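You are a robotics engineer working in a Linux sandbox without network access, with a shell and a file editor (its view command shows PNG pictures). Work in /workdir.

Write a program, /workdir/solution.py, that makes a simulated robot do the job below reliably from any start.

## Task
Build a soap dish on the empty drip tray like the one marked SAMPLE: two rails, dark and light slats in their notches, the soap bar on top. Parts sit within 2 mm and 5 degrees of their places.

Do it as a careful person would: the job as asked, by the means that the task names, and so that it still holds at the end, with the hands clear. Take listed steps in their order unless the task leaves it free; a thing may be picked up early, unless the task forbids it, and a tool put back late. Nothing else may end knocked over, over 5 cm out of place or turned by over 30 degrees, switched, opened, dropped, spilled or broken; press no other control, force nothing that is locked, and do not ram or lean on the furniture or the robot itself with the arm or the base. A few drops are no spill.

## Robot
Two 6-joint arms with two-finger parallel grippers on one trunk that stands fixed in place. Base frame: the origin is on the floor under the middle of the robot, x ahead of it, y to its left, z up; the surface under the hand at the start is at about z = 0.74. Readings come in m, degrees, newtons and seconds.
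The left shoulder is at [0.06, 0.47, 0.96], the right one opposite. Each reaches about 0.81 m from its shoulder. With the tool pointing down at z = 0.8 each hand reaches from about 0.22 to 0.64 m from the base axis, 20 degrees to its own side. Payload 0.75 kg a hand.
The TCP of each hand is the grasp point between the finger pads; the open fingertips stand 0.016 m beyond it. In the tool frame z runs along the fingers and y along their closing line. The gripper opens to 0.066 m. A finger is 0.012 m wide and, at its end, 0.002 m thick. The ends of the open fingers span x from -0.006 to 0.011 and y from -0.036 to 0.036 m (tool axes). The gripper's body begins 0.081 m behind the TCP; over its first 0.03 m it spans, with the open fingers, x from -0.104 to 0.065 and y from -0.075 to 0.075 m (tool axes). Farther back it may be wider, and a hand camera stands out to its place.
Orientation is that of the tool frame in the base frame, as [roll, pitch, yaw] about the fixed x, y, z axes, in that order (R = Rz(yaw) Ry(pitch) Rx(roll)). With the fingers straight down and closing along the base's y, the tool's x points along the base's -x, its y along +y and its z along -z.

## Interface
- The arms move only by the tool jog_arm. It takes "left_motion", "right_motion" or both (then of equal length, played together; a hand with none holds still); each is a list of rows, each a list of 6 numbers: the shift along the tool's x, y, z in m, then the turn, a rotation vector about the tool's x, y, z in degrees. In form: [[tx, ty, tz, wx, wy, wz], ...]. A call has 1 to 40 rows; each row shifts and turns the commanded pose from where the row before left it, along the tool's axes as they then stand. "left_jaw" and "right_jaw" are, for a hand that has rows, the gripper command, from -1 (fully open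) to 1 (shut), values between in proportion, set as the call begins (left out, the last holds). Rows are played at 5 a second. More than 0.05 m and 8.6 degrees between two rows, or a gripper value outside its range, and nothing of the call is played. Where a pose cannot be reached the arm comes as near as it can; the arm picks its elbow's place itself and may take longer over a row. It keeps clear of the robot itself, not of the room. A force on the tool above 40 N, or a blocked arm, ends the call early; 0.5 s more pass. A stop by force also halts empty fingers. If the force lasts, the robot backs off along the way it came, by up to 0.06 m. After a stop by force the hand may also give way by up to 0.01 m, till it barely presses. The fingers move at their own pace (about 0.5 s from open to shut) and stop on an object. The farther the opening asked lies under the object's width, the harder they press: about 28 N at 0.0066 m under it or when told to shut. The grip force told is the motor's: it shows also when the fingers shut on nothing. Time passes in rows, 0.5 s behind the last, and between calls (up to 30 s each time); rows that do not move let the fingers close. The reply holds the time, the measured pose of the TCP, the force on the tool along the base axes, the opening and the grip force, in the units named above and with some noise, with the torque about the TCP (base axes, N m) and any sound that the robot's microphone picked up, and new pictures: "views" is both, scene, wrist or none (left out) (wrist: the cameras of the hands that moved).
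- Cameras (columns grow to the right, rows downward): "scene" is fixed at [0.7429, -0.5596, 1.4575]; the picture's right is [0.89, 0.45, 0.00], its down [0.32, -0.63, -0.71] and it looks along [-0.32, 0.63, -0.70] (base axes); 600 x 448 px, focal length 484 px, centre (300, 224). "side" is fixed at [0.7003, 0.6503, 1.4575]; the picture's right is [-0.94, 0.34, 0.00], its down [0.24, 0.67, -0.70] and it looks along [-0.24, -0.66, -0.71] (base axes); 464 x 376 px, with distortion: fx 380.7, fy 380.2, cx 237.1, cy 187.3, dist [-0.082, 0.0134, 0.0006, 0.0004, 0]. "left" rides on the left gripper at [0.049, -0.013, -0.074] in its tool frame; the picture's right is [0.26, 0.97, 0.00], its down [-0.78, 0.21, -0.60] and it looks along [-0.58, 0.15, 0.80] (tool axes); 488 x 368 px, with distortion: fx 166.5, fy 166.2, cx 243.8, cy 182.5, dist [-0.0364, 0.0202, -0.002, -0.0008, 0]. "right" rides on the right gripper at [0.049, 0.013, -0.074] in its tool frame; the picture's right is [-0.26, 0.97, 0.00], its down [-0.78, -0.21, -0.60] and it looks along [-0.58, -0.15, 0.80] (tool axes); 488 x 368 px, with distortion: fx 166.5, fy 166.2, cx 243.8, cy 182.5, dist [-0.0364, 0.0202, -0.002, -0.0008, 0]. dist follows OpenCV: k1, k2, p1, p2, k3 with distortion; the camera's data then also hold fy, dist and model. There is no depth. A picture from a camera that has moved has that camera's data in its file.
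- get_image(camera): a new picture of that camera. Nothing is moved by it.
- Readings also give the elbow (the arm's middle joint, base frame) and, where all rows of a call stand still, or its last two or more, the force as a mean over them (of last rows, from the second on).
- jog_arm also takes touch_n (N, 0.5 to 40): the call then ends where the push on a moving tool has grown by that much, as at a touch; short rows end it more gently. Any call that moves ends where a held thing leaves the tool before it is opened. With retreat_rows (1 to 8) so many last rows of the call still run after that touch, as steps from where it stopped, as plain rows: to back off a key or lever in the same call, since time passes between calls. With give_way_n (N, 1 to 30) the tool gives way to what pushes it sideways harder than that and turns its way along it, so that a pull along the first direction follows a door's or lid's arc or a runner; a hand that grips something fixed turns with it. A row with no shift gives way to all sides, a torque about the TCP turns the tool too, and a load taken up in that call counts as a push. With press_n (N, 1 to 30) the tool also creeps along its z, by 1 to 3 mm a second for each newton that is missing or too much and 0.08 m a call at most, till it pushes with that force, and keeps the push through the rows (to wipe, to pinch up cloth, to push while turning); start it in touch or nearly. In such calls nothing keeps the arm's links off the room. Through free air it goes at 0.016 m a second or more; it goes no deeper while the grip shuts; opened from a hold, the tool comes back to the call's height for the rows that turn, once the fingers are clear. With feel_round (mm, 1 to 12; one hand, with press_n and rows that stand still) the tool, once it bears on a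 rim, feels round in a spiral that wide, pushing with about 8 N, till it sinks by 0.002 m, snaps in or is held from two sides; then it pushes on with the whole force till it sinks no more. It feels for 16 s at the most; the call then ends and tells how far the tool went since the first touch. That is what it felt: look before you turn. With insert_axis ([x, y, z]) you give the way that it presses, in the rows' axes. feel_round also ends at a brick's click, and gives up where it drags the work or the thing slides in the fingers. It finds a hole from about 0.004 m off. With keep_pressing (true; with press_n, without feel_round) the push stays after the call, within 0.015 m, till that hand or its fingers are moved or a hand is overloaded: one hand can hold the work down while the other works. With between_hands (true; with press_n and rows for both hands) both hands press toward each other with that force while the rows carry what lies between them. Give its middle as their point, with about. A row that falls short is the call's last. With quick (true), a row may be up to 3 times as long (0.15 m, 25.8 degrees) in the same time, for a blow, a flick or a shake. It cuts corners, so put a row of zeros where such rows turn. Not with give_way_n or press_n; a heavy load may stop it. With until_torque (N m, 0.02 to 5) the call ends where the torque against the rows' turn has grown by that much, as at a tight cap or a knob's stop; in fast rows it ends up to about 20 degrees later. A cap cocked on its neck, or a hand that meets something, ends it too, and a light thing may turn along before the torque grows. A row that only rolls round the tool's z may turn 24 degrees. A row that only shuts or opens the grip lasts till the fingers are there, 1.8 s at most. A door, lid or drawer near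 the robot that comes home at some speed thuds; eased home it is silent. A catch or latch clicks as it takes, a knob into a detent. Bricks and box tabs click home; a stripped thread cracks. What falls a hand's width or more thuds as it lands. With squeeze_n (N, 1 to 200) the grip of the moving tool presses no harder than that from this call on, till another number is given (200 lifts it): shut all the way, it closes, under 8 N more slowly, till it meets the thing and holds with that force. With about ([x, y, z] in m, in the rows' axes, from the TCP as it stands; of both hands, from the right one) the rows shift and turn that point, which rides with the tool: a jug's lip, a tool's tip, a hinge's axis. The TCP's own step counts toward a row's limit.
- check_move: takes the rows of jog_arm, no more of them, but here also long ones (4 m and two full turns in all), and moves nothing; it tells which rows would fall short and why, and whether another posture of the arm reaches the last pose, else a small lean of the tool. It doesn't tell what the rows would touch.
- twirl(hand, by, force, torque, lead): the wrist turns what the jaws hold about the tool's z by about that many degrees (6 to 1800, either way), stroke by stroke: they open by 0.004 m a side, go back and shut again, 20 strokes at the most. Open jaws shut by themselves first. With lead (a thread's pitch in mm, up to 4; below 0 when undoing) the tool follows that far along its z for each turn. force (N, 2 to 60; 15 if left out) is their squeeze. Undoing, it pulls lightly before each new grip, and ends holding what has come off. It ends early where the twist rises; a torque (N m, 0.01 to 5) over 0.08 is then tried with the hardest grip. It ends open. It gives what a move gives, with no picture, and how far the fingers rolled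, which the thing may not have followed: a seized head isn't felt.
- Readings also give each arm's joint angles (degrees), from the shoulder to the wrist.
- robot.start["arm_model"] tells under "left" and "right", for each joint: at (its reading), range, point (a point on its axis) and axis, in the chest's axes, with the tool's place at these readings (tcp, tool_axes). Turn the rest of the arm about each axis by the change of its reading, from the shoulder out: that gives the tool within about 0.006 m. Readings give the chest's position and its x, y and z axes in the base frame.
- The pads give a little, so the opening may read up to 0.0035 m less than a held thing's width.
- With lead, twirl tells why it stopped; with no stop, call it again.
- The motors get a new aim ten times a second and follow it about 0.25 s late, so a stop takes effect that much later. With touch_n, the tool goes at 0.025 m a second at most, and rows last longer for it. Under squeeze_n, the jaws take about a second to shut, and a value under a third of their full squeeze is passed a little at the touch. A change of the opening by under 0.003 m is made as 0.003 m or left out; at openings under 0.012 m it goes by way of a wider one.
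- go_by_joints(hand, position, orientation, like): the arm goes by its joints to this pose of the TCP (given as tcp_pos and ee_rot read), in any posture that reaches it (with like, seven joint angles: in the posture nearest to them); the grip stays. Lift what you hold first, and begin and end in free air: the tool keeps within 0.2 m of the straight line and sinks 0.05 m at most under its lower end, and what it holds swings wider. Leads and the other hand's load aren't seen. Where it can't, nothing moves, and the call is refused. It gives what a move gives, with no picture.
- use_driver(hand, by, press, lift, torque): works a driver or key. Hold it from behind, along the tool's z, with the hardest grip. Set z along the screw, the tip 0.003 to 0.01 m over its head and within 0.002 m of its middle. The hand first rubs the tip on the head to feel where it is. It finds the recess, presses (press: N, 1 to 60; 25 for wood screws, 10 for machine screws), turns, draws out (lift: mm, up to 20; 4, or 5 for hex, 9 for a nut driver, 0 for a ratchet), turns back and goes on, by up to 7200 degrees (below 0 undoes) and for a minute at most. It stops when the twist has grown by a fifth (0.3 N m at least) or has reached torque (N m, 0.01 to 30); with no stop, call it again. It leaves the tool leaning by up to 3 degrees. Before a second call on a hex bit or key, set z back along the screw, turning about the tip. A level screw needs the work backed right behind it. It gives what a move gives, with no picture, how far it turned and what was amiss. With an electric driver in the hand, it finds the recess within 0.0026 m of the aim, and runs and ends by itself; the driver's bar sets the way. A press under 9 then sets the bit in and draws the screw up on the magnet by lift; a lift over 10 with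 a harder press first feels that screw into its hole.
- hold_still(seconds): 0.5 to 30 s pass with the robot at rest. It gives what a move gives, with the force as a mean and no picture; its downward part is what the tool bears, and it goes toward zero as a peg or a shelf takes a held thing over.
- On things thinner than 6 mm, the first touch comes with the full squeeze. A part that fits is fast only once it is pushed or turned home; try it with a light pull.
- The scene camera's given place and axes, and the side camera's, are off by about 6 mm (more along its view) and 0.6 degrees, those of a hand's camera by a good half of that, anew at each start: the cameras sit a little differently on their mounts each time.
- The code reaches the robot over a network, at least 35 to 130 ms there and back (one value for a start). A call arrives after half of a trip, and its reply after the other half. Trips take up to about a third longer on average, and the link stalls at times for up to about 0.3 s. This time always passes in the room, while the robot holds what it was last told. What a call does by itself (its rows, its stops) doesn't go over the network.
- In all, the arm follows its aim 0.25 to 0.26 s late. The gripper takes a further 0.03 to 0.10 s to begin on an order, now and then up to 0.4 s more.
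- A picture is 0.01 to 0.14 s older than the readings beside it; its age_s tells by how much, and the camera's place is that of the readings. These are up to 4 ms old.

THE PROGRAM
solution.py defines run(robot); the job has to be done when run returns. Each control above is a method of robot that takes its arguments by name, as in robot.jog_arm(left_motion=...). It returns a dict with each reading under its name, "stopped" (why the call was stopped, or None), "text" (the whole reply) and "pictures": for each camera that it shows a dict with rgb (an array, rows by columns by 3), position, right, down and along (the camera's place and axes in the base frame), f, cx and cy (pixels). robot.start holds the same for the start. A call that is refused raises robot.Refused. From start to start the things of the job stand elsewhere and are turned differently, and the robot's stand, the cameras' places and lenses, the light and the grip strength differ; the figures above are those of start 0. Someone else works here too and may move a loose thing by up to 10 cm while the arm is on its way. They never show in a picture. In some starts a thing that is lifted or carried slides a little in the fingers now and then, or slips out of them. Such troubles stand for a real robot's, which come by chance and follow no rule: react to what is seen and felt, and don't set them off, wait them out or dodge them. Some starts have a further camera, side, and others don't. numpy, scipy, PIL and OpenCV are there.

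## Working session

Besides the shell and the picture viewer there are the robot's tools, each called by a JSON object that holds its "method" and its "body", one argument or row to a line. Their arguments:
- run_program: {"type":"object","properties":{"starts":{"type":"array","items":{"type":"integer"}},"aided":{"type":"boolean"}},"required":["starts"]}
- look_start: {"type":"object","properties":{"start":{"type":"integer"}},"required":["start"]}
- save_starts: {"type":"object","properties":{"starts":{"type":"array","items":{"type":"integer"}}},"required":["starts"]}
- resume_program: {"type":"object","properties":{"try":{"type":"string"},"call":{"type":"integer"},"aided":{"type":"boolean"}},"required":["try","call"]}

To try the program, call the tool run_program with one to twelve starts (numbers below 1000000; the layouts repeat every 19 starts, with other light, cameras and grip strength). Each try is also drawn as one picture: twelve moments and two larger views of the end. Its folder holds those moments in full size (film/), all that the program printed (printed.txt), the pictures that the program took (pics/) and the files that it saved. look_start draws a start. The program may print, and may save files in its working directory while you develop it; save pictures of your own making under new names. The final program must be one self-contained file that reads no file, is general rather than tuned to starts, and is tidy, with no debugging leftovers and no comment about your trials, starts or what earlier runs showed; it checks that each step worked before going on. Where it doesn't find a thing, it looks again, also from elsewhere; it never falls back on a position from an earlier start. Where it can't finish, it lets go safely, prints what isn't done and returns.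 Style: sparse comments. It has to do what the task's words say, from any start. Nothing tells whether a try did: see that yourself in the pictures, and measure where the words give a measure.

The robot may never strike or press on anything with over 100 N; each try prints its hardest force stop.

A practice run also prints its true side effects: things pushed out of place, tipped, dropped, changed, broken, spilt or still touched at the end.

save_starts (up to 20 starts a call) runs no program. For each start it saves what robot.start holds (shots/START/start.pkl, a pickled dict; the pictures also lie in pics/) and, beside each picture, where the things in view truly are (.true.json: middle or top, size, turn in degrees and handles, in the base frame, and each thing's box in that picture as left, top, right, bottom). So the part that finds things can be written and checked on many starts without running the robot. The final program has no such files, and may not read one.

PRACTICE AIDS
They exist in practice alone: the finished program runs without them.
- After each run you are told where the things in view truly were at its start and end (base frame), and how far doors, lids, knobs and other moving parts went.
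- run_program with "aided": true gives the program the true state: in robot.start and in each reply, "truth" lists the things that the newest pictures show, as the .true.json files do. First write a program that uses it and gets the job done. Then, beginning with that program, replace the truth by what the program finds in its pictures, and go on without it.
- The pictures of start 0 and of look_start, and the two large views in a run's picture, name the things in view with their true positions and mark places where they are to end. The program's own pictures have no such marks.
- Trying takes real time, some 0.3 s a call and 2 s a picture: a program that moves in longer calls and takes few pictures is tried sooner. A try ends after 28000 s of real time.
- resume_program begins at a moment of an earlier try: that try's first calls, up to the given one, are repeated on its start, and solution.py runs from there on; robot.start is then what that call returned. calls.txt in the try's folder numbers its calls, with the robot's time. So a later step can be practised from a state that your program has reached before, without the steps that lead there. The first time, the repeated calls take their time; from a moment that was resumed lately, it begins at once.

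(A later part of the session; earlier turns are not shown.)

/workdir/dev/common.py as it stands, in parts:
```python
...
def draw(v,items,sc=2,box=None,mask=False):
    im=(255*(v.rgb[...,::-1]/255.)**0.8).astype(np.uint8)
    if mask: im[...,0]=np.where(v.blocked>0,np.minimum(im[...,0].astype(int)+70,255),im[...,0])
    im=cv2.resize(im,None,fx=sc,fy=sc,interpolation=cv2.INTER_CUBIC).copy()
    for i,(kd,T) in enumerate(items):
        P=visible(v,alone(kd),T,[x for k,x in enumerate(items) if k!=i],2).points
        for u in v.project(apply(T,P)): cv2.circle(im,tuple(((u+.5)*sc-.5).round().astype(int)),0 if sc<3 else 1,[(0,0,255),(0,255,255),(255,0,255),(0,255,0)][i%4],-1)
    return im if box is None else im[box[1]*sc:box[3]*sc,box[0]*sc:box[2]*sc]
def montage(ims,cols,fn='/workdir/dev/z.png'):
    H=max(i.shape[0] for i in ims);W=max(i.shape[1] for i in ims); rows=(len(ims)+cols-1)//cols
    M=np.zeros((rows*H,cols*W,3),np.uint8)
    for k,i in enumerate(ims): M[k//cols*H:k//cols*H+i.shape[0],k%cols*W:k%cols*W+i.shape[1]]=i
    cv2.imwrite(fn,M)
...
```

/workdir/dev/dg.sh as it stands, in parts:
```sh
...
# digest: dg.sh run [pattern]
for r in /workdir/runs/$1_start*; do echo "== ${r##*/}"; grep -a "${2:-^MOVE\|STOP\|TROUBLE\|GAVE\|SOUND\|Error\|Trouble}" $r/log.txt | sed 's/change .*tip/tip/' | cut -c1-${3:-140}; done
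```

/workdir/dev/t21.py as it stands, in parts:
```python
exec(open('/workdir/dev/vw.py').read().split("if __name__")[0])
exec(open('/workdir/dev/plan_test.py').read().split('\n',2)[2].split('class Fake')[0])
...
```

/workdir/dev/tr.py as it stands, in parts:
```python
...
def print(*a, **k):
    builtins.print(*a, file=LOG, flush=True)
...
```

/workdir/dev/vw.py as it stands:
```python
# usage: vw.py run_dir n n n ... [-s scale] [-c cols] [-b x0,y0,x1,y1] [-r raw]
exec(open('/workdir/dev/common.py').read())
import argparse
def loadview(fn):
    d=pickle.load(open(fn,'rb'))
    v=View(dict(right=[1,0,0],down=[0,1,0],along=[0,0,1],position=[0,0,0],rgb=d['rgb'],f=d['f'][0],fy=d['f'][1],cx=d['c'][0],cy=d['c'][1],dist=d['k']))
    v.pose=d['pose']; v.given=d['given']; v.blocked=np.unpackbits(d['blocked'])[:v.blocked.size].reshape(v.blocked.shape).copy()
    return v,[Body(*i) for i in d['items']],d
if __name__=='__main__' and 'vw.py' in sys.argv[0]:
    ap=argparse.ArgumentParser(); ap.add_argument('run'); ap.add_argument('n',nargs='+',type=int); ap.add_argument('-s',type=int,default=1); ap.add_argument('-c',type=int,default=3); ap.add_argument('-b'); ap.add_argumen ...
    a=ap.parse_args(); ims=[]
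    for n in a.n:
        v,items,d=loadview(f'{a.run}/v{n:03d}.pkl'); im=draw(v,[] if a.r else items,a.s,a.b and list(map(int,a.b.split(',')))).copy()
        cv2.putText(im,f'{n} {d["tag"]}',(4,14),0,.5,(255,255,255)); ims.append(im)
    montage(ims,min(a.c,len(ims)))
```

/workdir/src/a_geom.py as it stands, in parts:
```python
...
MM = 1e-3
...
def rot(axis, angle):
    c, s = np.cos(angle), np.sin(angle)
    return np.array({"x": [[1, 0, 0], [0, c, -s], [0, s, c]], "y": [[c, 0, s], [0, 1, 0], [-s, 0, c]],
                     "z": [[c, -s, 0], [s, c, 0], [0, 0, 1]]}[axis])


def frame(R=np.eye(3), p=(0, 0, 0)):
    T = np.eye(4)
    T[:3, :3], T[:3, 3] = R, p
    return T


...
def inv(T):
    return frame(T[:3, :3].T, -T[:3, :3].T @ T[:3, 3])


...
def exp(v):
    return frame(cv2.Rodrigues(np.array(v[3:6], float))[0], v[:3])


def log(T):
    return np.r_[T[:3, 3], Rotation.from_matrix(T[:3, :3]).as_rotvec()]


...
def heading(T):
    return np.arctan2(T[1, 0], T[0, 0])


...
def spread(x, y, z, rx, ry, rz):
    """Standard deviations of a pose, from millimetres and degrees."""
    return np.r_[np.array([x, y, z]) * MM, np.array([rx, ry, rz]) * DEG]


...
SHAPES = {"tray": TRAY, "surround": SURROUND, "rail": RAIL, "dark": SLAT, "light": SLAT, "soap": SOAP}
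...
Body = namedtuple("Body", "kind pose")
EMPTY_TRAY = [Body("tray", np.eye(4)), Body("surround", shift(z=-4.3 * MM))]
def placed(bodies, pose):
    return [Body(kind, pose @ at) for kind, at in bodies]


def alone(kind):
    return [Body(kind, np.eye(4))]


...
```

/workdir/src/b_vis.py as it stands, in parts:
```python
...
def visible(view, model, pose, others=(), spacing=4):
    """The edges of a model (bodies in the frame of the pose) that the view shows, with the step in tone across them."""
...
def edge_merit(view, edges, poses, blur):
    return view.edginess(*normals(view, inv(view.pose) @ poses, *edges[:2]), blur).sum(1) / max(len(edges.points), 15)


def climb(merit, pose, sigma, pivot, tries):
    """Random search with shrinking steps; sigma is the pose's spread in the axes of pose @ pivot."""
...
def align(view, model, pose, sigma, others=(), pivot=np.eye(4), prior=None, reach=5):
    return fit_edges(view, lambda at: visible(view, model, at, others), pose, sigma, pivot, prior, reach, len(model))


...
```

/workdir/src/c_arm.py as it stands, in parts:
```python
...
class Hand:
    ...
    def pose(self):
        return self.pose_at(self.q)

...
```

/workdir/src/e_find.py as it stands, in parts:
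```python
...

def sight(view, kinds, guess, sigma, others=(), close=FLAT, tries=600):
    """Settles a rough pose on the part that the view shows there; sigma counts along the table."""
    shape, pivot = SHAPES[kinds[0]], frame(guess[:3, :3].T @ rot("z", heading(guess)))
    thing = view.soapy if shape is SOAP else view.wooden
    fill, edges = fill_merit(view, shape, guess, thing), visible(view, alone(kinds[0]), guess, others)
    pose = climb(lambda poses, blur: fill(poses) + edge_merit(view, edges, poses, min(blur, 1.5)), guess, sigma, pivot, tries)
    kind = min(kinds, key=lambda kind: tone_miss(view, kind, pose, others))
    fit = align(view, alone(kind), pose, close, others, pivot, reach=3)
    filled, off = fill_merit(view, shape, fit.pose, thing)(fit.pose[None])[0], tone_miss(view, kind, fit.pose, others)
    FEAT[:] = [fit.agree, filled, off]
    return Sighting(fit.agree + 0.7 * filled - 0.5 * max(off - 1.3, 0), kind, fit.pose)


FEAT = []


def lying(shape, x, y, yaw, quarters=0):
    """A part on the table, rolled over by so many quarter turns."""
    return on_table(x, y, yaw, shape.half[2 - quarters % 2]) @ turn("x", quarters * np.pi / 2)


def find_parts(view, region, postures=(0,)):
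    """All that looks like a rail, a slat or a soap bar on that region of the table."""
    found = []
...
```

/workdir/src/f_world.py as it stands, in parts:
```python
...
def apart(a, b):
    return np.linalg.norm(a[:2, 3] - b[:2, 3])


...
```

View /workdir/runs/022_start1/film.png

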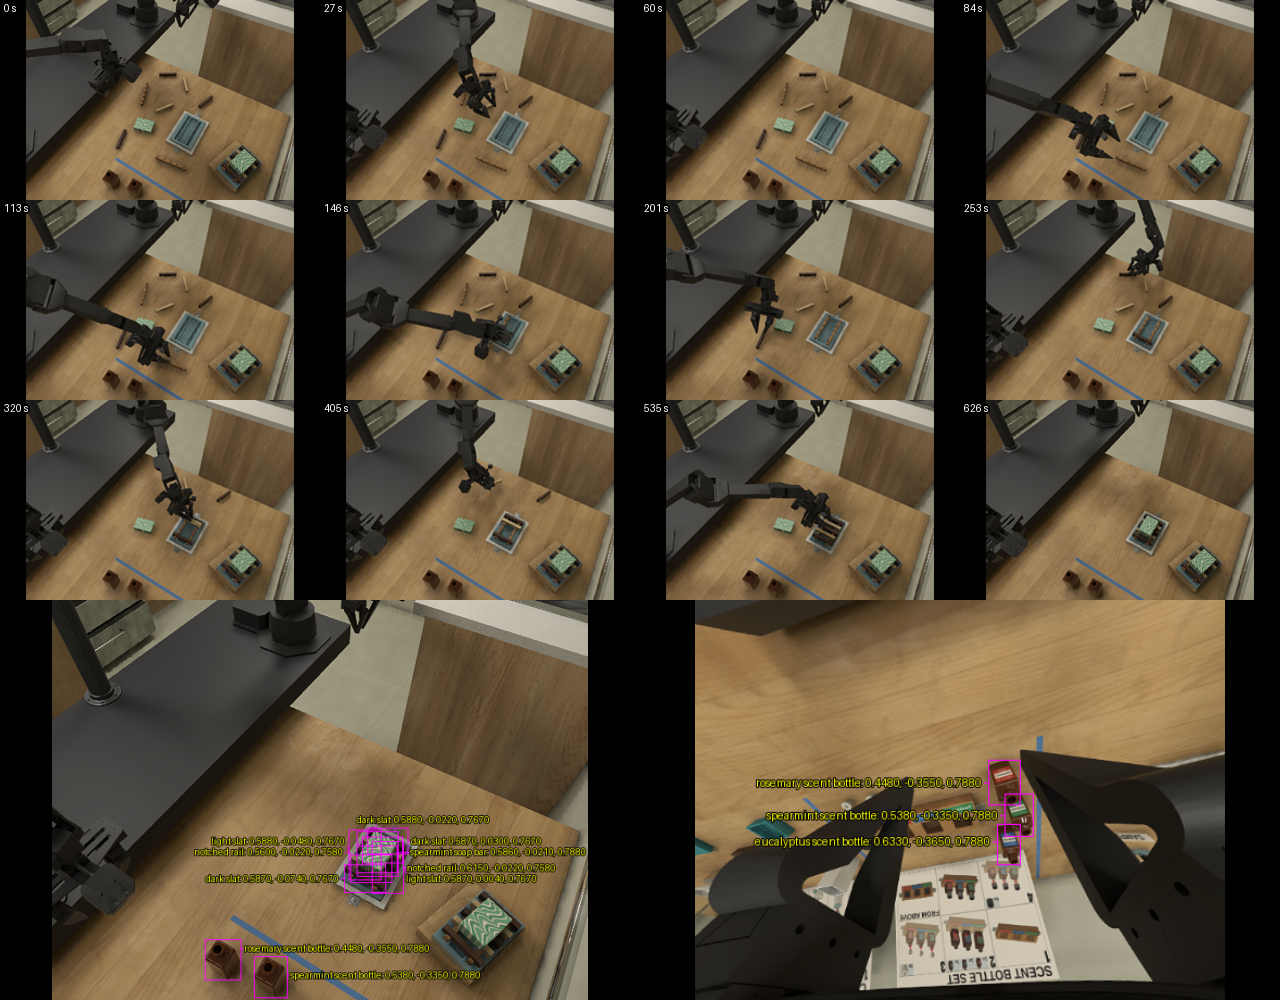

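```bash
cd /workdir; grep -ah "  part light" runs/022_start*/log.txt | sed 's/change .*lean/lean/' | cut -c1-150; sed -n '/^MOVE call 120/,/^TROUBLE/p;/^MOVE call 286/,/^GAVE/p' runs/022_start3/log.txt | grep -v "  part\|  down" | sed 's/change .*tip/tip/;s/ err .* v/ v/' | cut -c1-150
```

```text
  part light light merit 1.41 [1.0, 0.58, 0.5] lean 36.8 v051 TRUE [-144.   50.    1.] -122.0 tilt 0 d [-0.5 -0.   0.6] -0.4
  part light light merit 0.97 [0.78, 0.27, 0.65] lean 37.6 v052 TRUE [-144.   50.    1.] -122.0 tilt 0 d [1.2 0.5 2.4] -0.6
  part light light merit 1.14 [0.98, 0.23, 0.59] lean 33.6 v063 TRUE [-128.  222.    1.] 128.0 tilt 0 d [-1.5  0.5  1.5] 0.5
  part light light merit 0.88 [0.69, 0.33, 1.39] lean 33.1 v064 TRUE [-128.  222.    1.] 128.0 tilt 0 d [-2.   1.8  2.1] -0.0
  part light light merit 1.03 [0.97, 0.09, 0.92] lean 42.6 v067 TRUE [-173.  177.    1.] -120.0 tilt 0 d [1.6 3.  2.6] 0.1
  part light light merit 0.88 [0.84, 0.31, 1.66] lean 41.8 v068 TRUE [-173.  177.    1.] -120.0 tilt 0 d [ 0.  -0.3  2.7] 0.2
  part light light merit 1.50 [1.0, 0.72, 0.83] lean 37.0 v041 TRUE [-53. 218.   1.] -156.0 tilt 0 d [0.6 1.9 0.5] -0.2
  part light light merit 0.60 [0.84, 0.58, 2.58] lean 38.1 v042 TRUE [-53. 218.   1.] -156.0 tilt 0 d [ 1.2  3.  -2. ] 0.1
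  part light light merit 1.11 [0.97, 0.21, 0.42] lean 38.0 v045 TRUE [-253.  -35.    1.] 48.0 tilt 0 d [-0.5  3.6  1.1] -0.6
  part light light merit 0.89 [0.85, 0.06, 1.26] lean 37.4 v046 TRUE [-253.  -35.    1.] 48.0 tilt 0 d [1.5 3.  2.4] -0.6
  part light light merit 1.52 [1.0, 0.75, 0.8] lean 37.3 v081 TRUE [-52. 218.   1.] -156.0 tilt 0 d [-0.6  2.   0.6] 0.1
  part light light merit 0.55 [0.9, 0.6, 2.84] lean 37.9 v082 TRUE [-52. 218.   1.] -156.0 tilt 0 d [-0.9  2.4  0. ] 0.3
  part light light merit 1.52 [1.0, 0.75, 0.81] lean 38.3 v085 TRUE [-52. 218.   1.] -156.0 tilt 0 d [-1.4  2.8  0.2] 0.1
  part light light merit 0.58 [0.88, 0.53, 2.64] lean 37.8 v086 TRUE [-52. 218.   1.] -156.0 tilt 0 d [-1.1  2.6 -0.4] 0.3
  part light light merit 1.52 [1.0, 0.74, 0.82] lean 37.4 v089 TRUE [-52. 218.   1.] -156.0 tilt 0 d [-1.3  2.5 -0.3] 0.2
  part light light merit 0.37 [0.86, 0.56, 3.05] lean 37.6 v090 TRUE [-52. 218.   1.] -156.0 tilt 0 d [-0.9  2.5 -0.9] 0.4
  part light light merit 1.05 [0.89, 0.23, 0.87] lean 38.3 v085 TRUE [  -8. -229.    1.] -52.0 tilt 0 d [-0.5 -1.4  0.1] -0.0
  part light light merit 0.89 [0.78, 0.17, 1.08] lean 37.8 v086 TRUE [  -8. -229.    1.] -52.0 tilt 0 d [-2.7 -1.5  2.4] 0.4
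  part light light merit 1.34 [0.95, 0.56, 0.57] lean 29.5 v110 TRUE [106. 185.   1.] -126.0 tilt 0 d [ 0.1  2.2 -0.8] -0.3
  part light light merit 1.41 [0.97, 0.63, 0.56] lean 29.7 v111 TRUE [106. 185.   1.] -126.0 tilt 0 d [ 2.4  2.5 -1.5] -0.5
  part light light merit 1.44 [1.0, 0.63, 0.53] lean 41.8 v051 TRUE [-160.  178.    1.] -88.0 tilt 0 d [-0.3  0.8  0.4] 0.2
  part light light merit 1.14 [0.89, 0.36, 0.32] lean 41.8 v052 TRUE [-160.  178.    1.] -88.0 tilt 0 d [-0.1  0.8 -0.4] 0.2
  part light light merit 1.33 [0.91, 0.6, 0.34] lean 33.1 v073 TRUE [-71. 235.   1.] 20.0 tilt 0 d [ 0.2  2.6 -0.2] -0.1
  part light light merit 1.03 [0.85, 0.25, 0.33] lean 32.2 v074 TRUE [-71. 235.   1.] 20.0 tilt 0 d [-0.6  3.4 -1. ] 0.2
  part light light merit 0.93 [0.96, -0.04, 1.14] lean 38.0 v077 TRUE [-173.  138.    1.] 60.0 tilt 0 d [0.2 0.8 1.4] -0.3
  part light light merit 0.56 [0.89, 0.36, 2.46] lean 38.0 v078 TRUE [-173.  138.    1.] 60.0 tilt 0 d [-0.1  0.8 -0.2] -0.2
  part light dark merit 0.12 [0.71, 0.59, 3.31] lean 37.6 v081 TRUE [-173.  138.    1.] 60.0 tilt 0 d [11.1 -2.1 -1.2] -0.5
  part light dark merit 0.06 [0.7, 0.61, 3.44] lean 37.8 v084 TRUE [-173.  138.    1.] 60.0 tilt 0 d [10.8 -2.2 -1.1] -0.3
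  part light dark merit 0.25 [0.61, 0.7, 3.0] lean 37.6 v087 TRUE [-173.  138.    1.] 60.0 tilt 0 d [13.1 -2.  -1. ] 2.2
MOVE call 120 t 312 dark [-156.1   50.9] left cost 0.0 along 2 lean 38 pickroll 0 SEAT [ 0.1 52. ] yaw -0 roll -10.0
  shut miss [-1.2 -1.  -0.7] F [-8.8  6.5  4.5] gap 9.8
  held dark agree 0.90 tip [3.  0.  0.9] lean 37.7 v047 TRUE [-155.   54.   35.] -111.0 tilt 1 d [-0.6  0.6 -0.1] 0.3
  tray left agree 0.93 inn [ 0.6  0.3  2.1 -0.3 -0.2 -0.1] v048
  held dark agree 0.95 tip [2.9 0.  1. ] lean 37.8 v049 TRUE [-1. 51. 49.] 0.0 tilt 10 d [ 0.9 -0.6 -0.5] 0.4
  tray left agree 0.94 inn [ 0.   0.3  0.5  0.  -0.   0. ] v050
  held dark agree 0.93 tip [ 3.  -0.   0.9] lean 37.8 v051 TRUE [-2. 52. 35.] 0.0 tilt 10 d [ 0.9 -1.  -1.3] 0.3
  step [-0.4  3.   6.4] F [-6.3  6.8  4.1] 
  step [-1.1  0.1  2.5] F [-9.5 10.2  3.4] 
  step [2.1 2.  2.1] F [-14.2  11.3   6.1] 
  tray left agree 0.84 inn [-1.  -0.9 -2.4  0.2  0.2  0.1] v052
  held dark agree 0.52 tip [-9.3 18.5 41. ] lean 7.5 v053 TRUE [ 1. 52. 21.] 0.0 tilt 25 d [-1.   0.4 -2.9] 0.1
seated left 0.523943661971831 [ 0.   0.5 -1.1  0.   0.4 -0.7]
  tray left agree 0.81 inn [-0.  -1.2  0.6  0.4  0.  -0.1] v054
  held dark agree 0.18 tip [-47.6 -24.1  43.4] lean 30.7 v055 TRUE [ 1. 52. 21.] 0.0 tilt 25 d [-1.  -0.5 -2.3] 0.2
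seated left 0.17774936061381072 [-0.  -0.3 -0.4 -0.  -0.6 -0.2]
  tray left agree 0.85 inn [ 1.   1.4  1.3  0.3 -0.4 -0.1] v056
  held dark agree 0.52 tip [-29.3  10.5  38.3] lean 20.1 v057 TRUE [ 1. 52. 21.] 0.0 tilt 25 d [-0.8  0.3 -1.1] 0.2
seated left 0.5204216073781291 [0.2 0.3 0.8 0.2 0.  1. ]
TROUBLE not seated
MOVE call 286 t 759 light [106.5 185.8] left cost 7.1 along 2 lean 27 pickroll 28 SEAT [ 0. 26.] yaw -0 roll -10.0
  shut miss [-0.1 -1.  -1.3] F [-16.    9.3   4.3] gap 10.1
  held light agree 0.96 tip [ 0.5  0.3 -0.8] lean 28.7 v112 TRUE [105. 183.  33.] -126.0 tilt 29 d [ 4.2  2.5 -0.9] -1.8
  tray left agree 0.83 inn [ 0.9 -3.1  1.6  0.4  0.1 -0.3] v113
  held light agree 0.94 tip [ 1.   0.3 -1.4] lean 28.3 v114 TRUE [-4. 22. 52.] -179.0 tilt 11 d [ 1.1  0.1 -0.7] -0.9
  tray left agree 0.84 inn [-0.2  0.5  0.6  0.7  0.1 -0. ] v115
  held light agree 0.95 tip [ 1.2  0.2 -1.7] lean 27.9 v116 TRUE [ 0. 24. 38.] -179.0 tilt 11 d [ 0.5 -0.5 -0.8] -0.9
  step [0.7 1.7 6.3] F [ 2.7 -3.9  3.4] 
  step [0.1 0.8 2.1] F [-12.8  13.7   2.7] 
  tray left agree 0.79 inn [ 0.4  1.  -2.6  0.1  0.2  0.1] v117
  held light agree 0.61 tip [-10.1  31.1  44.5] lean 6.9 v118 TRUE [-1. 27. 21.] -180.0 tilt 26 d [ 1.1 -0.1 -4.1] 0.0
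seated left 0.607977991746905 [ 0.1  0.9 -2.1  0.1  0.9 -2. ]
WORLD t 839 tray [583.5  42.6] 89.9 sample ('3.17', array([195.2,   9.4])) [-0.65, 0.1, -0.85, 0.1, -0.6] bottles [[-141.0, -328.0], [-48.0, -310.0], 
    light* 1.40 [ 0 26] 0 | dark* 1.60 [0 0] 0 | light* 1.29 [  0 -26] 0 | rail* 1.50 [-27   0] 89 | rail* 1.43 [27  0] -90 | dark* 1.66 [  0 -52] 0 |
WORLD t 870 tray [583.5  42.6] 89.9 sample ('3.17', array([195.2,   9.4])) [-0.65, 0.1, -0.85, 0.1, -0.6] bottles [[-141.0, -328.0], [-48.0, -310.0], 
    light* 1.40 [ 0 26] 0 | dark* 1.60 [0 0] 0 | light* 1.29 [  0 -26] 0 | rail* 1.50 [-27   0] 89 | rail* 1.43 [27  0] -90 | dark* 1.66 [  0 -52] 0 |
GAVE UP Traceback (most recent call last):
```

```bash
cd /workdir; cat > dev/t23.py <<'E'
exec(open('/workdir/dev/vw.py').read().split("if __name__")[0])
ims=[]
for run,n in (('022_start4',81),('022_start4',78),('022_start10',90)):
    v,items,d=loadview(f'runs/{run}/v{n:03d}.pkl'); ims.append(draw(v,[],1).copy())
    ims.append(np.repeat((v.wooden*255*(v.blocked==0)).astype(np.uint8)[...,None],3,2))
    ims.append(np.clip(128+v.tone*[200,800,800],0,255).astype(np.uint8))
montage(ims,3)
E
python dev/t23.py
```

```text
(no output)
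```

View /workdir/dev/z.png

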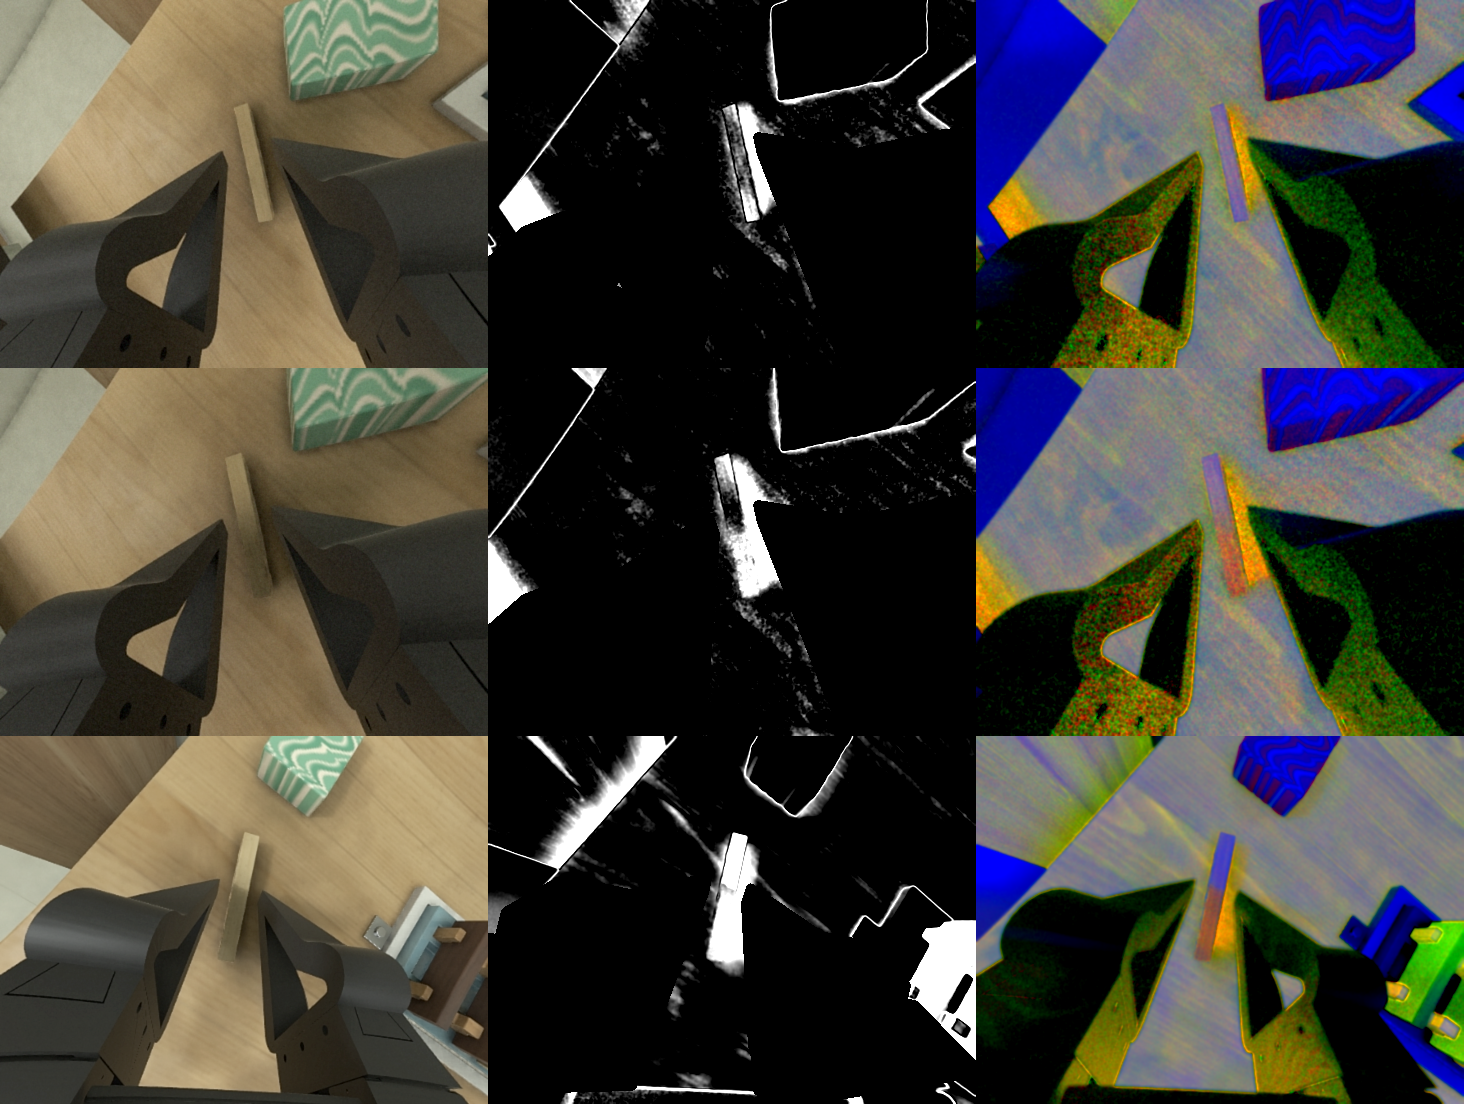

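```bash
cd /workdir; cat >> src/b_vis.py <<'E'
E
python - <<'E'
s=open('/workdir/src/e_find.py').read()
s=s.replace('''FEAT = []
''','''FEAT = []


def locate(view, kind, guess, sigma, others=(), tries=1200):
    """Fits a part near a guess by its edges alone; sigma counts along the table."""
    pivot, edges = level_axes(guess), visible(view, alone(kind), guess, others)
    rough = climb(lambda poses, blur: edge_merit(view, edges, poses, blur), guess, sigma, pivot, tries)
    fits = [align(view, alone(kind), start, sigma, others, pivot, guess, reach) for start, reach in ((guess, 10), (rough, 4))]
    return max(fits, key=lambda fit: fit.agree)
''').replace('''    shape, pivot = SHAPES[kinds[0]], frame(guess[:3, :3].T @ rot("z", heading(guess)))
''','''    shape, pivot = SHAPES[kinds[0]], level_axes(guess)
''').replace('''def sight(view''','''def level_axes(pose):
    return frame(pose[:3, :3].T @ rot("z", heading(pose)))


def sight(view''')
open('/workdir/src/e_find.py','w').write(s)
E
cat > dev/t24.py <<'E'
exec(open('/workdir/dev/vw.py').read().split("if __name__")[0])
cv2.setNumThreads(1); rng=np.random.default_rng(1); R=[]
kn=lambda n:'rail' if 'rail' in n else 'soap' if 'soap bar' in n else n.split()[0] if 'slat' in n else None
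for run in sorted(glob.glob('runs/02[12]_start*'))[int(sys.argv[1])::2]:
  for fn in sorted(glob.glob(run+'/v*.pkl')):
    v,items,d=loadview(fn)
    if d['tag']!='part': continue
    k,P,_=d['parts'][d['part']]
    others=placed(EMPTY_TRAY,d['tray'])+[Body(a,b) for i,(a,b,c) in enumerate(d['parts']) if i!=d['part']]; others=[b for b in others if apart(b.pose,P)<.16]
    first=v.pose[2,3]>P[2,3]+0.125
    sig=spread(7,4,2,.7,.7,3)
    f0=locate(v,k,P,sig,others); es=[]
    for t in range(4):
        G=P@exp(rng.normal(size=6)*spread(4,3,1.5,.3,.3,2)); f=locate(v,k,G,sig,others); es.append([*(log(inv(f0.pose)@f.pose)*U)[[0,1,5]],f.agree])
    es=np.array(es); bad=(abs(es[:,0])>3)|(abs(es[:,1])>2.5)
    e=log(inv(items[0].pose)@f0.pose)*U
    R.append((f0.agree,bad.sum(),v.pose[2,3]-P[2,3]))
    if bad.any() or f0.agree<.75 or abs(e[:2]).max()>3: print(fn[5:],k,'h %.0f'%((v.pose[2,3]-P[2,3])/MM),'agree %.2f'%f0.agree,e[[0,1,2,5]],es[bad].round(1).tolist())
R=np.array(R); print(len(R),np.percentile(R[:,0],[5,20,50]),R[:,1].sum())
E
time (python dev/t24.py 0 & python dev/t24.py 1; wait)
```

```text
021_start1/v015.pkl rail h 149 agree 0.71 [ 0.05  0.07 -0.24  0.  ] []
021_start1/v016.pkl rail h 123 agree 0.61 [ 0.04  0.02 -0.07  0.02] []
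021_start1/v041.pkl rail h 154 agree 0.68 [ 0.13  0.01 -0.43 -0.03] []
021_start1/v042.pkl rail h 124 agree 0.67 [ 0.09  0.02 -0.48 -0.05] []
021_start3/v016.pkl rail h 117 agree 0.65 [ 0.62  0.06 -1.31 -0.1 ] []
022_start1/v015.pkl rail h 149 agree 0.70 [-0.02 -0.16  0.04 -0.02] []
022_start1/v016.pkl rail h 123 agree 0.62 [ 0.   -0.    0.01  0.01] []
022_start1/v024.pkl rail h 153 agree 0.65 [ 0.17 -0.03  0.02  0.01] []
022_start1/v025.pkl rail h 125 agree 0.61 [ 0.02  0.01 -0.11  0.02] []
022_start1/v033.pkl dark h 149 agree 0.48 [-0.36  0.02 -0.73  0.08] []
022_start1/v034.pkl dark h 123 agree 0.72 [ 0.01  0.02 -0.04 -0.02] []
022_start1/v043.pkl dark h 117 agree 0.83 [ 3.56 -0.21 -1.94 -0.02] [[-4.0, 0.1, -0.0, 0.8]]
022_start1/v060.pkl dark h 139 agree 0.08 [ 0.13  1.52  0.65 -1.33] [[6.7, 0.8, -1.5, 0.1], [-3.7, 3.6, 3.0, 0.1], [2.9, 4.9, 4.0, 0.2], [3.1, 0.8, -2.0, 0.1]]
022_start1/v064.pkl light h 117 agree 0.66 [ 0.86 -0.21 -1.69 -0.05] []
022_start1/v080.pkl dark h 145 agree 0.65 [-0.32  0.11 -1.78 -0.3 ] []
022_start1/v081.pkl dark h 122 agree 0.63 [ 0.04  0.04 -0.08  0.01] []
022_start3/v015.pkl rail h 144 agree 0.72 [ 2.97  9.51  2.38 -0.36] [[-26.0, 0.0, 0.1, 0.5], [-15.6, 0.5, -0.2, 0.3]]
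022_start3/v018.pkl rail h 140 agree 0.71 [ 0.11  0.13 -0.45  0.06] []
022_start3/v019.pkl rail h 119 agree 0.65 [ 0.19  0.09 -0.54 -0.05] []
022_start3/v068.pkl dark h 140 agree 0.70 [0.02 0.02 0.13 0.06] []
44 [0.61 0.65 0.8 ] 7.0
021_start10/v015.pkl rail h 136 agree 0.75 [ 0.04  0.04 -0.32  0.01] []
021_start10/v052.pkl rail h 121 agree 0.67 [ 0.04 -0.04 -0.27  0.04] []
021_start4/v015.pkl rail h 137 agree 0.71 [-0.03  0.04  0.06 -0.  ] []
021_start4/v016.pkl rail h 112 agree 0.71 [0.08 0.01 0.17 0.08] []
022_start10/v054.pkl dark h 147 agree 0.97 [ 0.01 -0.04  0.28  0.01] [[-8.3, 0.5, -0.7, 0.8]]
022_start4/v015.pkl rail h 135 agree 0.74 [ 0.02  0.08 -0.34  0.  ] []
022_start4/v016.pkl rail h 112 agree 0.73 [0.02 0.   0.01 0.05] []
022_start4/v025.pkl rail h 111 agree 0.74 [0.01 0.03 0.04 0.04] []
022_start4/v043.pkl dark h 113 agree 0.70 [-0.01  0.05  0.21 -0.13] []
022_start4/v081.pkl light h 130 agree 0.99 [-3.73 10.79  1.58  0.12] []
022_start4/v084.pkl light h 130 agree 0.99 [-3.3  10.79  1.01 -0.03] []
022_start4/v087.pkl light h 131 agree 0.99 [-4.1  12.81  1.08 -2.62] []
65 [0.71 0.79 0.88] 1.0
real	0m56.594s
user	1m49.559s
sys	0m1.813s
```

```bash
cd /workdir; python - <<'E'
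exec(open('/workdir/dev/vw.py').read().split("if __name__")[0])
ims=[]
for run,n in (('022_start1',33),('022_start3',15),('022_start3',53),('022_start3',55)):
    v,items,d=loadview(f'runs/{run}/v{n:03d}.pkl'); ims.append(draw(v,items if n<40 else [],2,(120,30,380,260)).copy())
montage(ims,2)
E
grep -a -A1 "^WORLD" runs/022_start3/log.txt | sed -n '8,8p'; grep -a "v015" runs/022_start3/log.txt
```

```text
    light 1.40 [107 186] 53 | soap 1.37 [-31 221] 151 | rail 1.50 [-220 -134] 83 | light 0.89 [-144  415] 59 | dark 1.63 [-284  -24] 140 | dark 1.60 [-259  153] 92 | dark 1.66 [-156   51] 69 | light 1.29 [  -9 -229] 128 | rail 1.50 [-131 -160] 123
  part rail rail merit -0.04 [0.41, 0.68, 3.15] change [ 3.5 -7.1 -2.1  0.8  0.   1.3] tip [-16.4   5.8  47.3] lean 41.8 v015 TRUE [-219. -131.    2.] -96.0 tilt 0 d [ 7.  -0.8 -2.2] 0.4
```

View /workdir/dev/z.png

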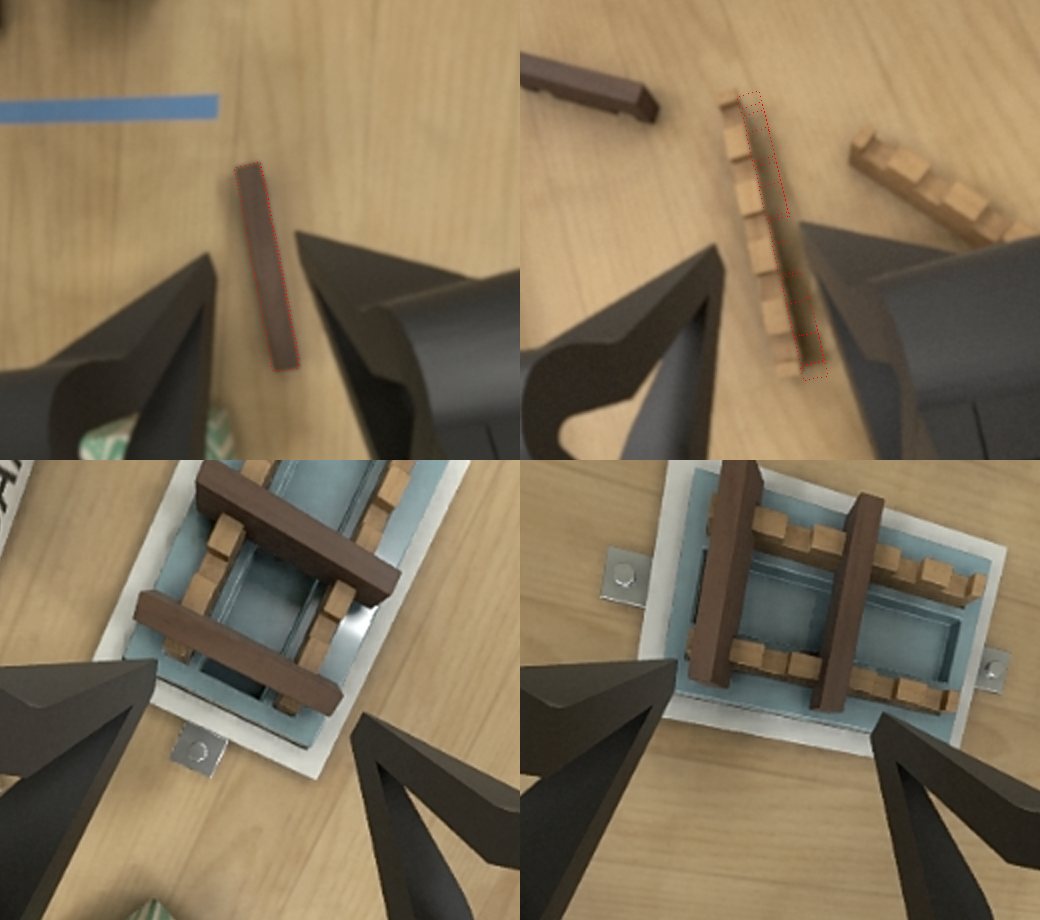

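```bash
cd /workdir; cat > dev/t25.py <<'E'
exec(open('/workdir/dev/vw.py').read().split("if __name__")[0])
cv2.setNumThreads(1); R=[]
for run in sorted(glob.glob('runs/022_start*'))[int(sys.argv[1])::2]:
  for fn in sorted(glob.glob(run+'/v*.pkl')):
    v,items,d=loadview(fn)
    if d['tag']!='held' or [h for h in d['hands'] if h[0]==d['busy']][0][5] is not None: continue
    out=[]
    for j,(k,P,seat) in enumerate(d['parts']):
        if seat is None: continue
        others=placed(EMPTY_TRAY,d['tray'])+[Body(a,b) for i,(a,b,c) in enumerate(d['parts']) if i!=j and c is not None]
        f=align(v,alone(k),P,spread(.7,.7,1.5,1,.7,.7),others,reach=4)
        g=locate(v,k,P,spread(1.5,1.5,2.5,12,3,1),others)
        e=log(inv(P)@g.pose)*U
        out.append('%s%s %.2f/%.2f z%+.0f r%+.0f p%+.0f'%('*' if j==d['part'] else '',k[0],f.agree,g.agree,e[2],e[3],e[4]))
    print(fn[14:-4],' | '.join(out))
E
(python dev/t25.py 0 > /tmp/a0 & python dev/t25.py 1 >/tmp/a1; wait); cat /tmp/a0 /tmp/a1 | cut -c1-215
```

```text
1/v023 *r 0.83/0.87 z+0 r-1 p-0
1/v032 r 0.95/0.95 z+0 r+0 p+0 | *r 0.82/0.98 z+0 r-3 p-0
1/v041 r 0.95/0.97 z+0 r-0 p-0 | *d 0.95/0.93 z-2 r-0 p+0 | r 0.93/0.99 z+0 r-1 p-1
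1/v050 *d 0.95/0.94 z-1 r+0 p+0 | r 0.94/0.95 z+1 r-1 p+1 | d 0.96/0.96 z+1 r-3 p+0 | r 0.95/0.96 z+1 r-0 p+1
1/v059 d 0.94/0.98 z-0 r+1 p+0 | *l 0.93/0.97 z-0 r-1 p-0 | r 0.97/0.99 z+0 r-1 p+1 | d 0.94/0.85 z-0 r+1 p-0 | r 0.91/0.99 z+0 r+1 p+1
1/v075 d 0.69/0.71 z-0 r-2 p+0 | *l 0.93/0.94 z+0 r+1 p-0 | l 0.92/0.92 z+0 r+2 p+0 | r 0.86/0.91 z+1 r-0 p-1 | d 0.85/0.84 z+0 r+1 p+0 | r 0.83/0.91 z+1 r-1 p-1
1/v088 d 0.88/0.94 z+0 r+2 p+0 | l 0.74/0.83 z+1 r+7 p-0 | l 0.97/0.95 z+1 r+2 p+0 | r 0.90/0.89 z+1 r-1 p-0 | d 0.84/0.80 z+0 r+3 p+0 | r 0.80/0.86 z+0 r-1 p+0 | *d 0.92/0.93 z+0 r+1 p+0
1/v099 d 0.41/0.47 z-1 r+1 p+0 | l 0.87/0.87 z-0 r+0 p-0 | *s 0.86/0.88 z+1 r-1 p+1 | l 0.80/0.80 z-0 r+2 p-0 | r 0.57/0.59 z+0 r-1 p-0 | d 0.73/0.71 z-0 r+2 p+0 | r 0.50/0.66 z+0 r+1 p-0 | d 0.67/0.78 z-0 r+2 p+0
1/v101 d 0.85/0.82 z-0 r+2 p+0 | l 0.85/0.92 z+0 r-1 p+0 | *s 0.74/0.81 z-0 r+1 p-2 | l 0.95/0.97 z+0 r+2 p-0 | r 0.60/0.71 z+0 r+18 p+0 | d 0.61/0.73 z+0 r+5 p+0 | r 0.44/0.60 z+0 r+2 p+0 | d 0.63/0.70 z+0 r+1 p-0
1/v103 d 0.44/0.46 z-0 r+1 p+1 | l 0.84/0.81 z+0 r+1 p-0 | *s 0.66/0.82 z+1 r+0 p-1 | l 0.93/0.99 z+0 r+1 p-0 | r 0.54/0.54 z+0 r+0 p+0 | d 0.88/0.88 z-0 r+3 p+0 | r 0.53/0.55 z+0 r+2 p+0 | d 0.93/0.98 z-0 r+1 p-0
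3/v026 *r 0.97/0.98 z-0 r-1 p-0
3/v035 r 0.97/0.97 z+0 r-2 p+0 | *r 0.87/0.97 z-0 r-1 p-0
3/v044 *d 0.98/0.96 z-2 r+1 p+0 | r 0.97/0.97 z+0 r-1 p+0 | r 0.95/0.95 z+0 r-1 p-0
3/v053 d 0.99/0.97 z-0 r+0 p+1 | *d 0.54/0.77 z-1 r-10 p+0 | r 0.94/0.94 z+0 r+0 p+0 | r 0.89/0.87 z+0 r-2 p-0
3/v055 d 0.91/0.93 z-0 r+0 p+0 | *d 0.22/0.91 z+0 r-25 p-1 | r 0.93/0.89 z+1 r+1 p+0 | r 0.92/0.92 z+1 r-2 p-0
3/v057 d 0.97/0.97 z-1 r+0 p+1 | *d 0.52/0.73 z-1 r-11 p+0 | r 0.94/0.93 z+1 r+1 p-0 | r 0.90/0.89 z-0 r-3 p+0
3/v076 d 0.83/0.94 z-0 r+0 p+0 | r 0.73/0.72 z+1 r+0 p-0 | r 0.92/0.93 z+1 r-1 p+0 | *d 0.97/0.99 z-1 r+1 p+0
3/v101 d 0.88/1.00 z-0 r+3 p-1 | *l 0.93/0.98 z+1 r+2 p-1 | r 0.70/0.74 z+0 r+1 p-1 | r 0.70/0.70 z+1 r+1 p+0 | d 0.93/0.94 z-0 r+1 p-2
3/v118 *l 0.60/0.74 z-0 r-3 p+0 | d 0.93/0.95 z-0 r+0 p-0 | l 0.94/0.95 z-0 r+0 p+0 | r 0.81/0.77 z-0 r-3 p+1 | r 0.77/0.77 z+0 r-1 p-1 | d 0.90/0.75 z-0 r+1 p+0
10/v027 *r 0.93/0.95 z+1 r-2 p-0
10/v040 r 0.96/0.99 z+0 r-2 p-0 | *r 0.81/0.96 z+1 r+1 p+0
10/v053 *l 0.97/0.99 z-0 r+0 p-1 | r 0.96/0.97 z+1 r+0 p-0 | r 0.97/0.96 z+1 r+1 p-0
10/v062 l 0.93/0.96 z-1 r+0 p+0 | *d 0.91/0.91 z-1 r+0 p+0 | r 0.90/0.91 z+1 r-1 p-0 | r 0.97/0.97 z+1 r+1 p+0
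10/v071 l 0.97/0.96 z-0 r+0 p-0 | d 0.98/0.96 z-2 r-0 p-0 | r 0.88/0.89 z+1 r-1 p-0 | *d 0.92/0.92 z-0 r+0 p+0 | r 0.94/0.96 z+1 r+1 p-0
10/v080 l 0.97/0.97 z-0 r-0 p-0 | d 0.96/0.96 z+0 r+1 p+0 | r 0.93/0.92 z+0 r-1 p-1 | d 0.96/0.92 z-1 r+0 p+0 | *d 0.94/0.95 z-2 r+1 p-0 | r 0.96/0.96 z+1 r+1 p-1
4/v023 *r 0.85/0.96 z+0 r-2 p-0
4/v032 r 0.94/0.95 z+0 r-2 p-0 | *r 0.97/0.96 z+0 r+1 p-0
4/v041 *d 0.94/0.94 z-2 r-1 p-0 | r 0.96/0.96 z+0 r-1 p-1 | r 0.97/0.97 z+0 r+1 p-1
4/v050 *d 0.97/0.97 z-1 r+0 p-0 | d 0.98/0.99 z+1 r-2 p-0 | r 0.95/0.96 z+1 r-1 p+1 | r 0.94/0.95 z+0 r+1 p+1
4/v059 *l 0.95/0.93 z+0 r-0 p-0 | d 0.91/0.92 z-0 r+1 p-1 | d 0.95/0.95 z-0 r-1 p-1 | r 0.97/1.00 z+0 r-0 p+1 | r 0.88/0.88 z+0 r+0 p+1
4/v072 l 0.99/0.98 z-0 r+1 p-0 | d 0.86/0.83 z-0 r-2 p-0 | d 0.96/0.92 z-0 r+2 p+0 | r 0.91/0.97 z+1 r-1 p-1 | *d 0.97/0.94 z-1 r+0 p+0 | r 0.94/0.98 z+0 r+0 p-1
```

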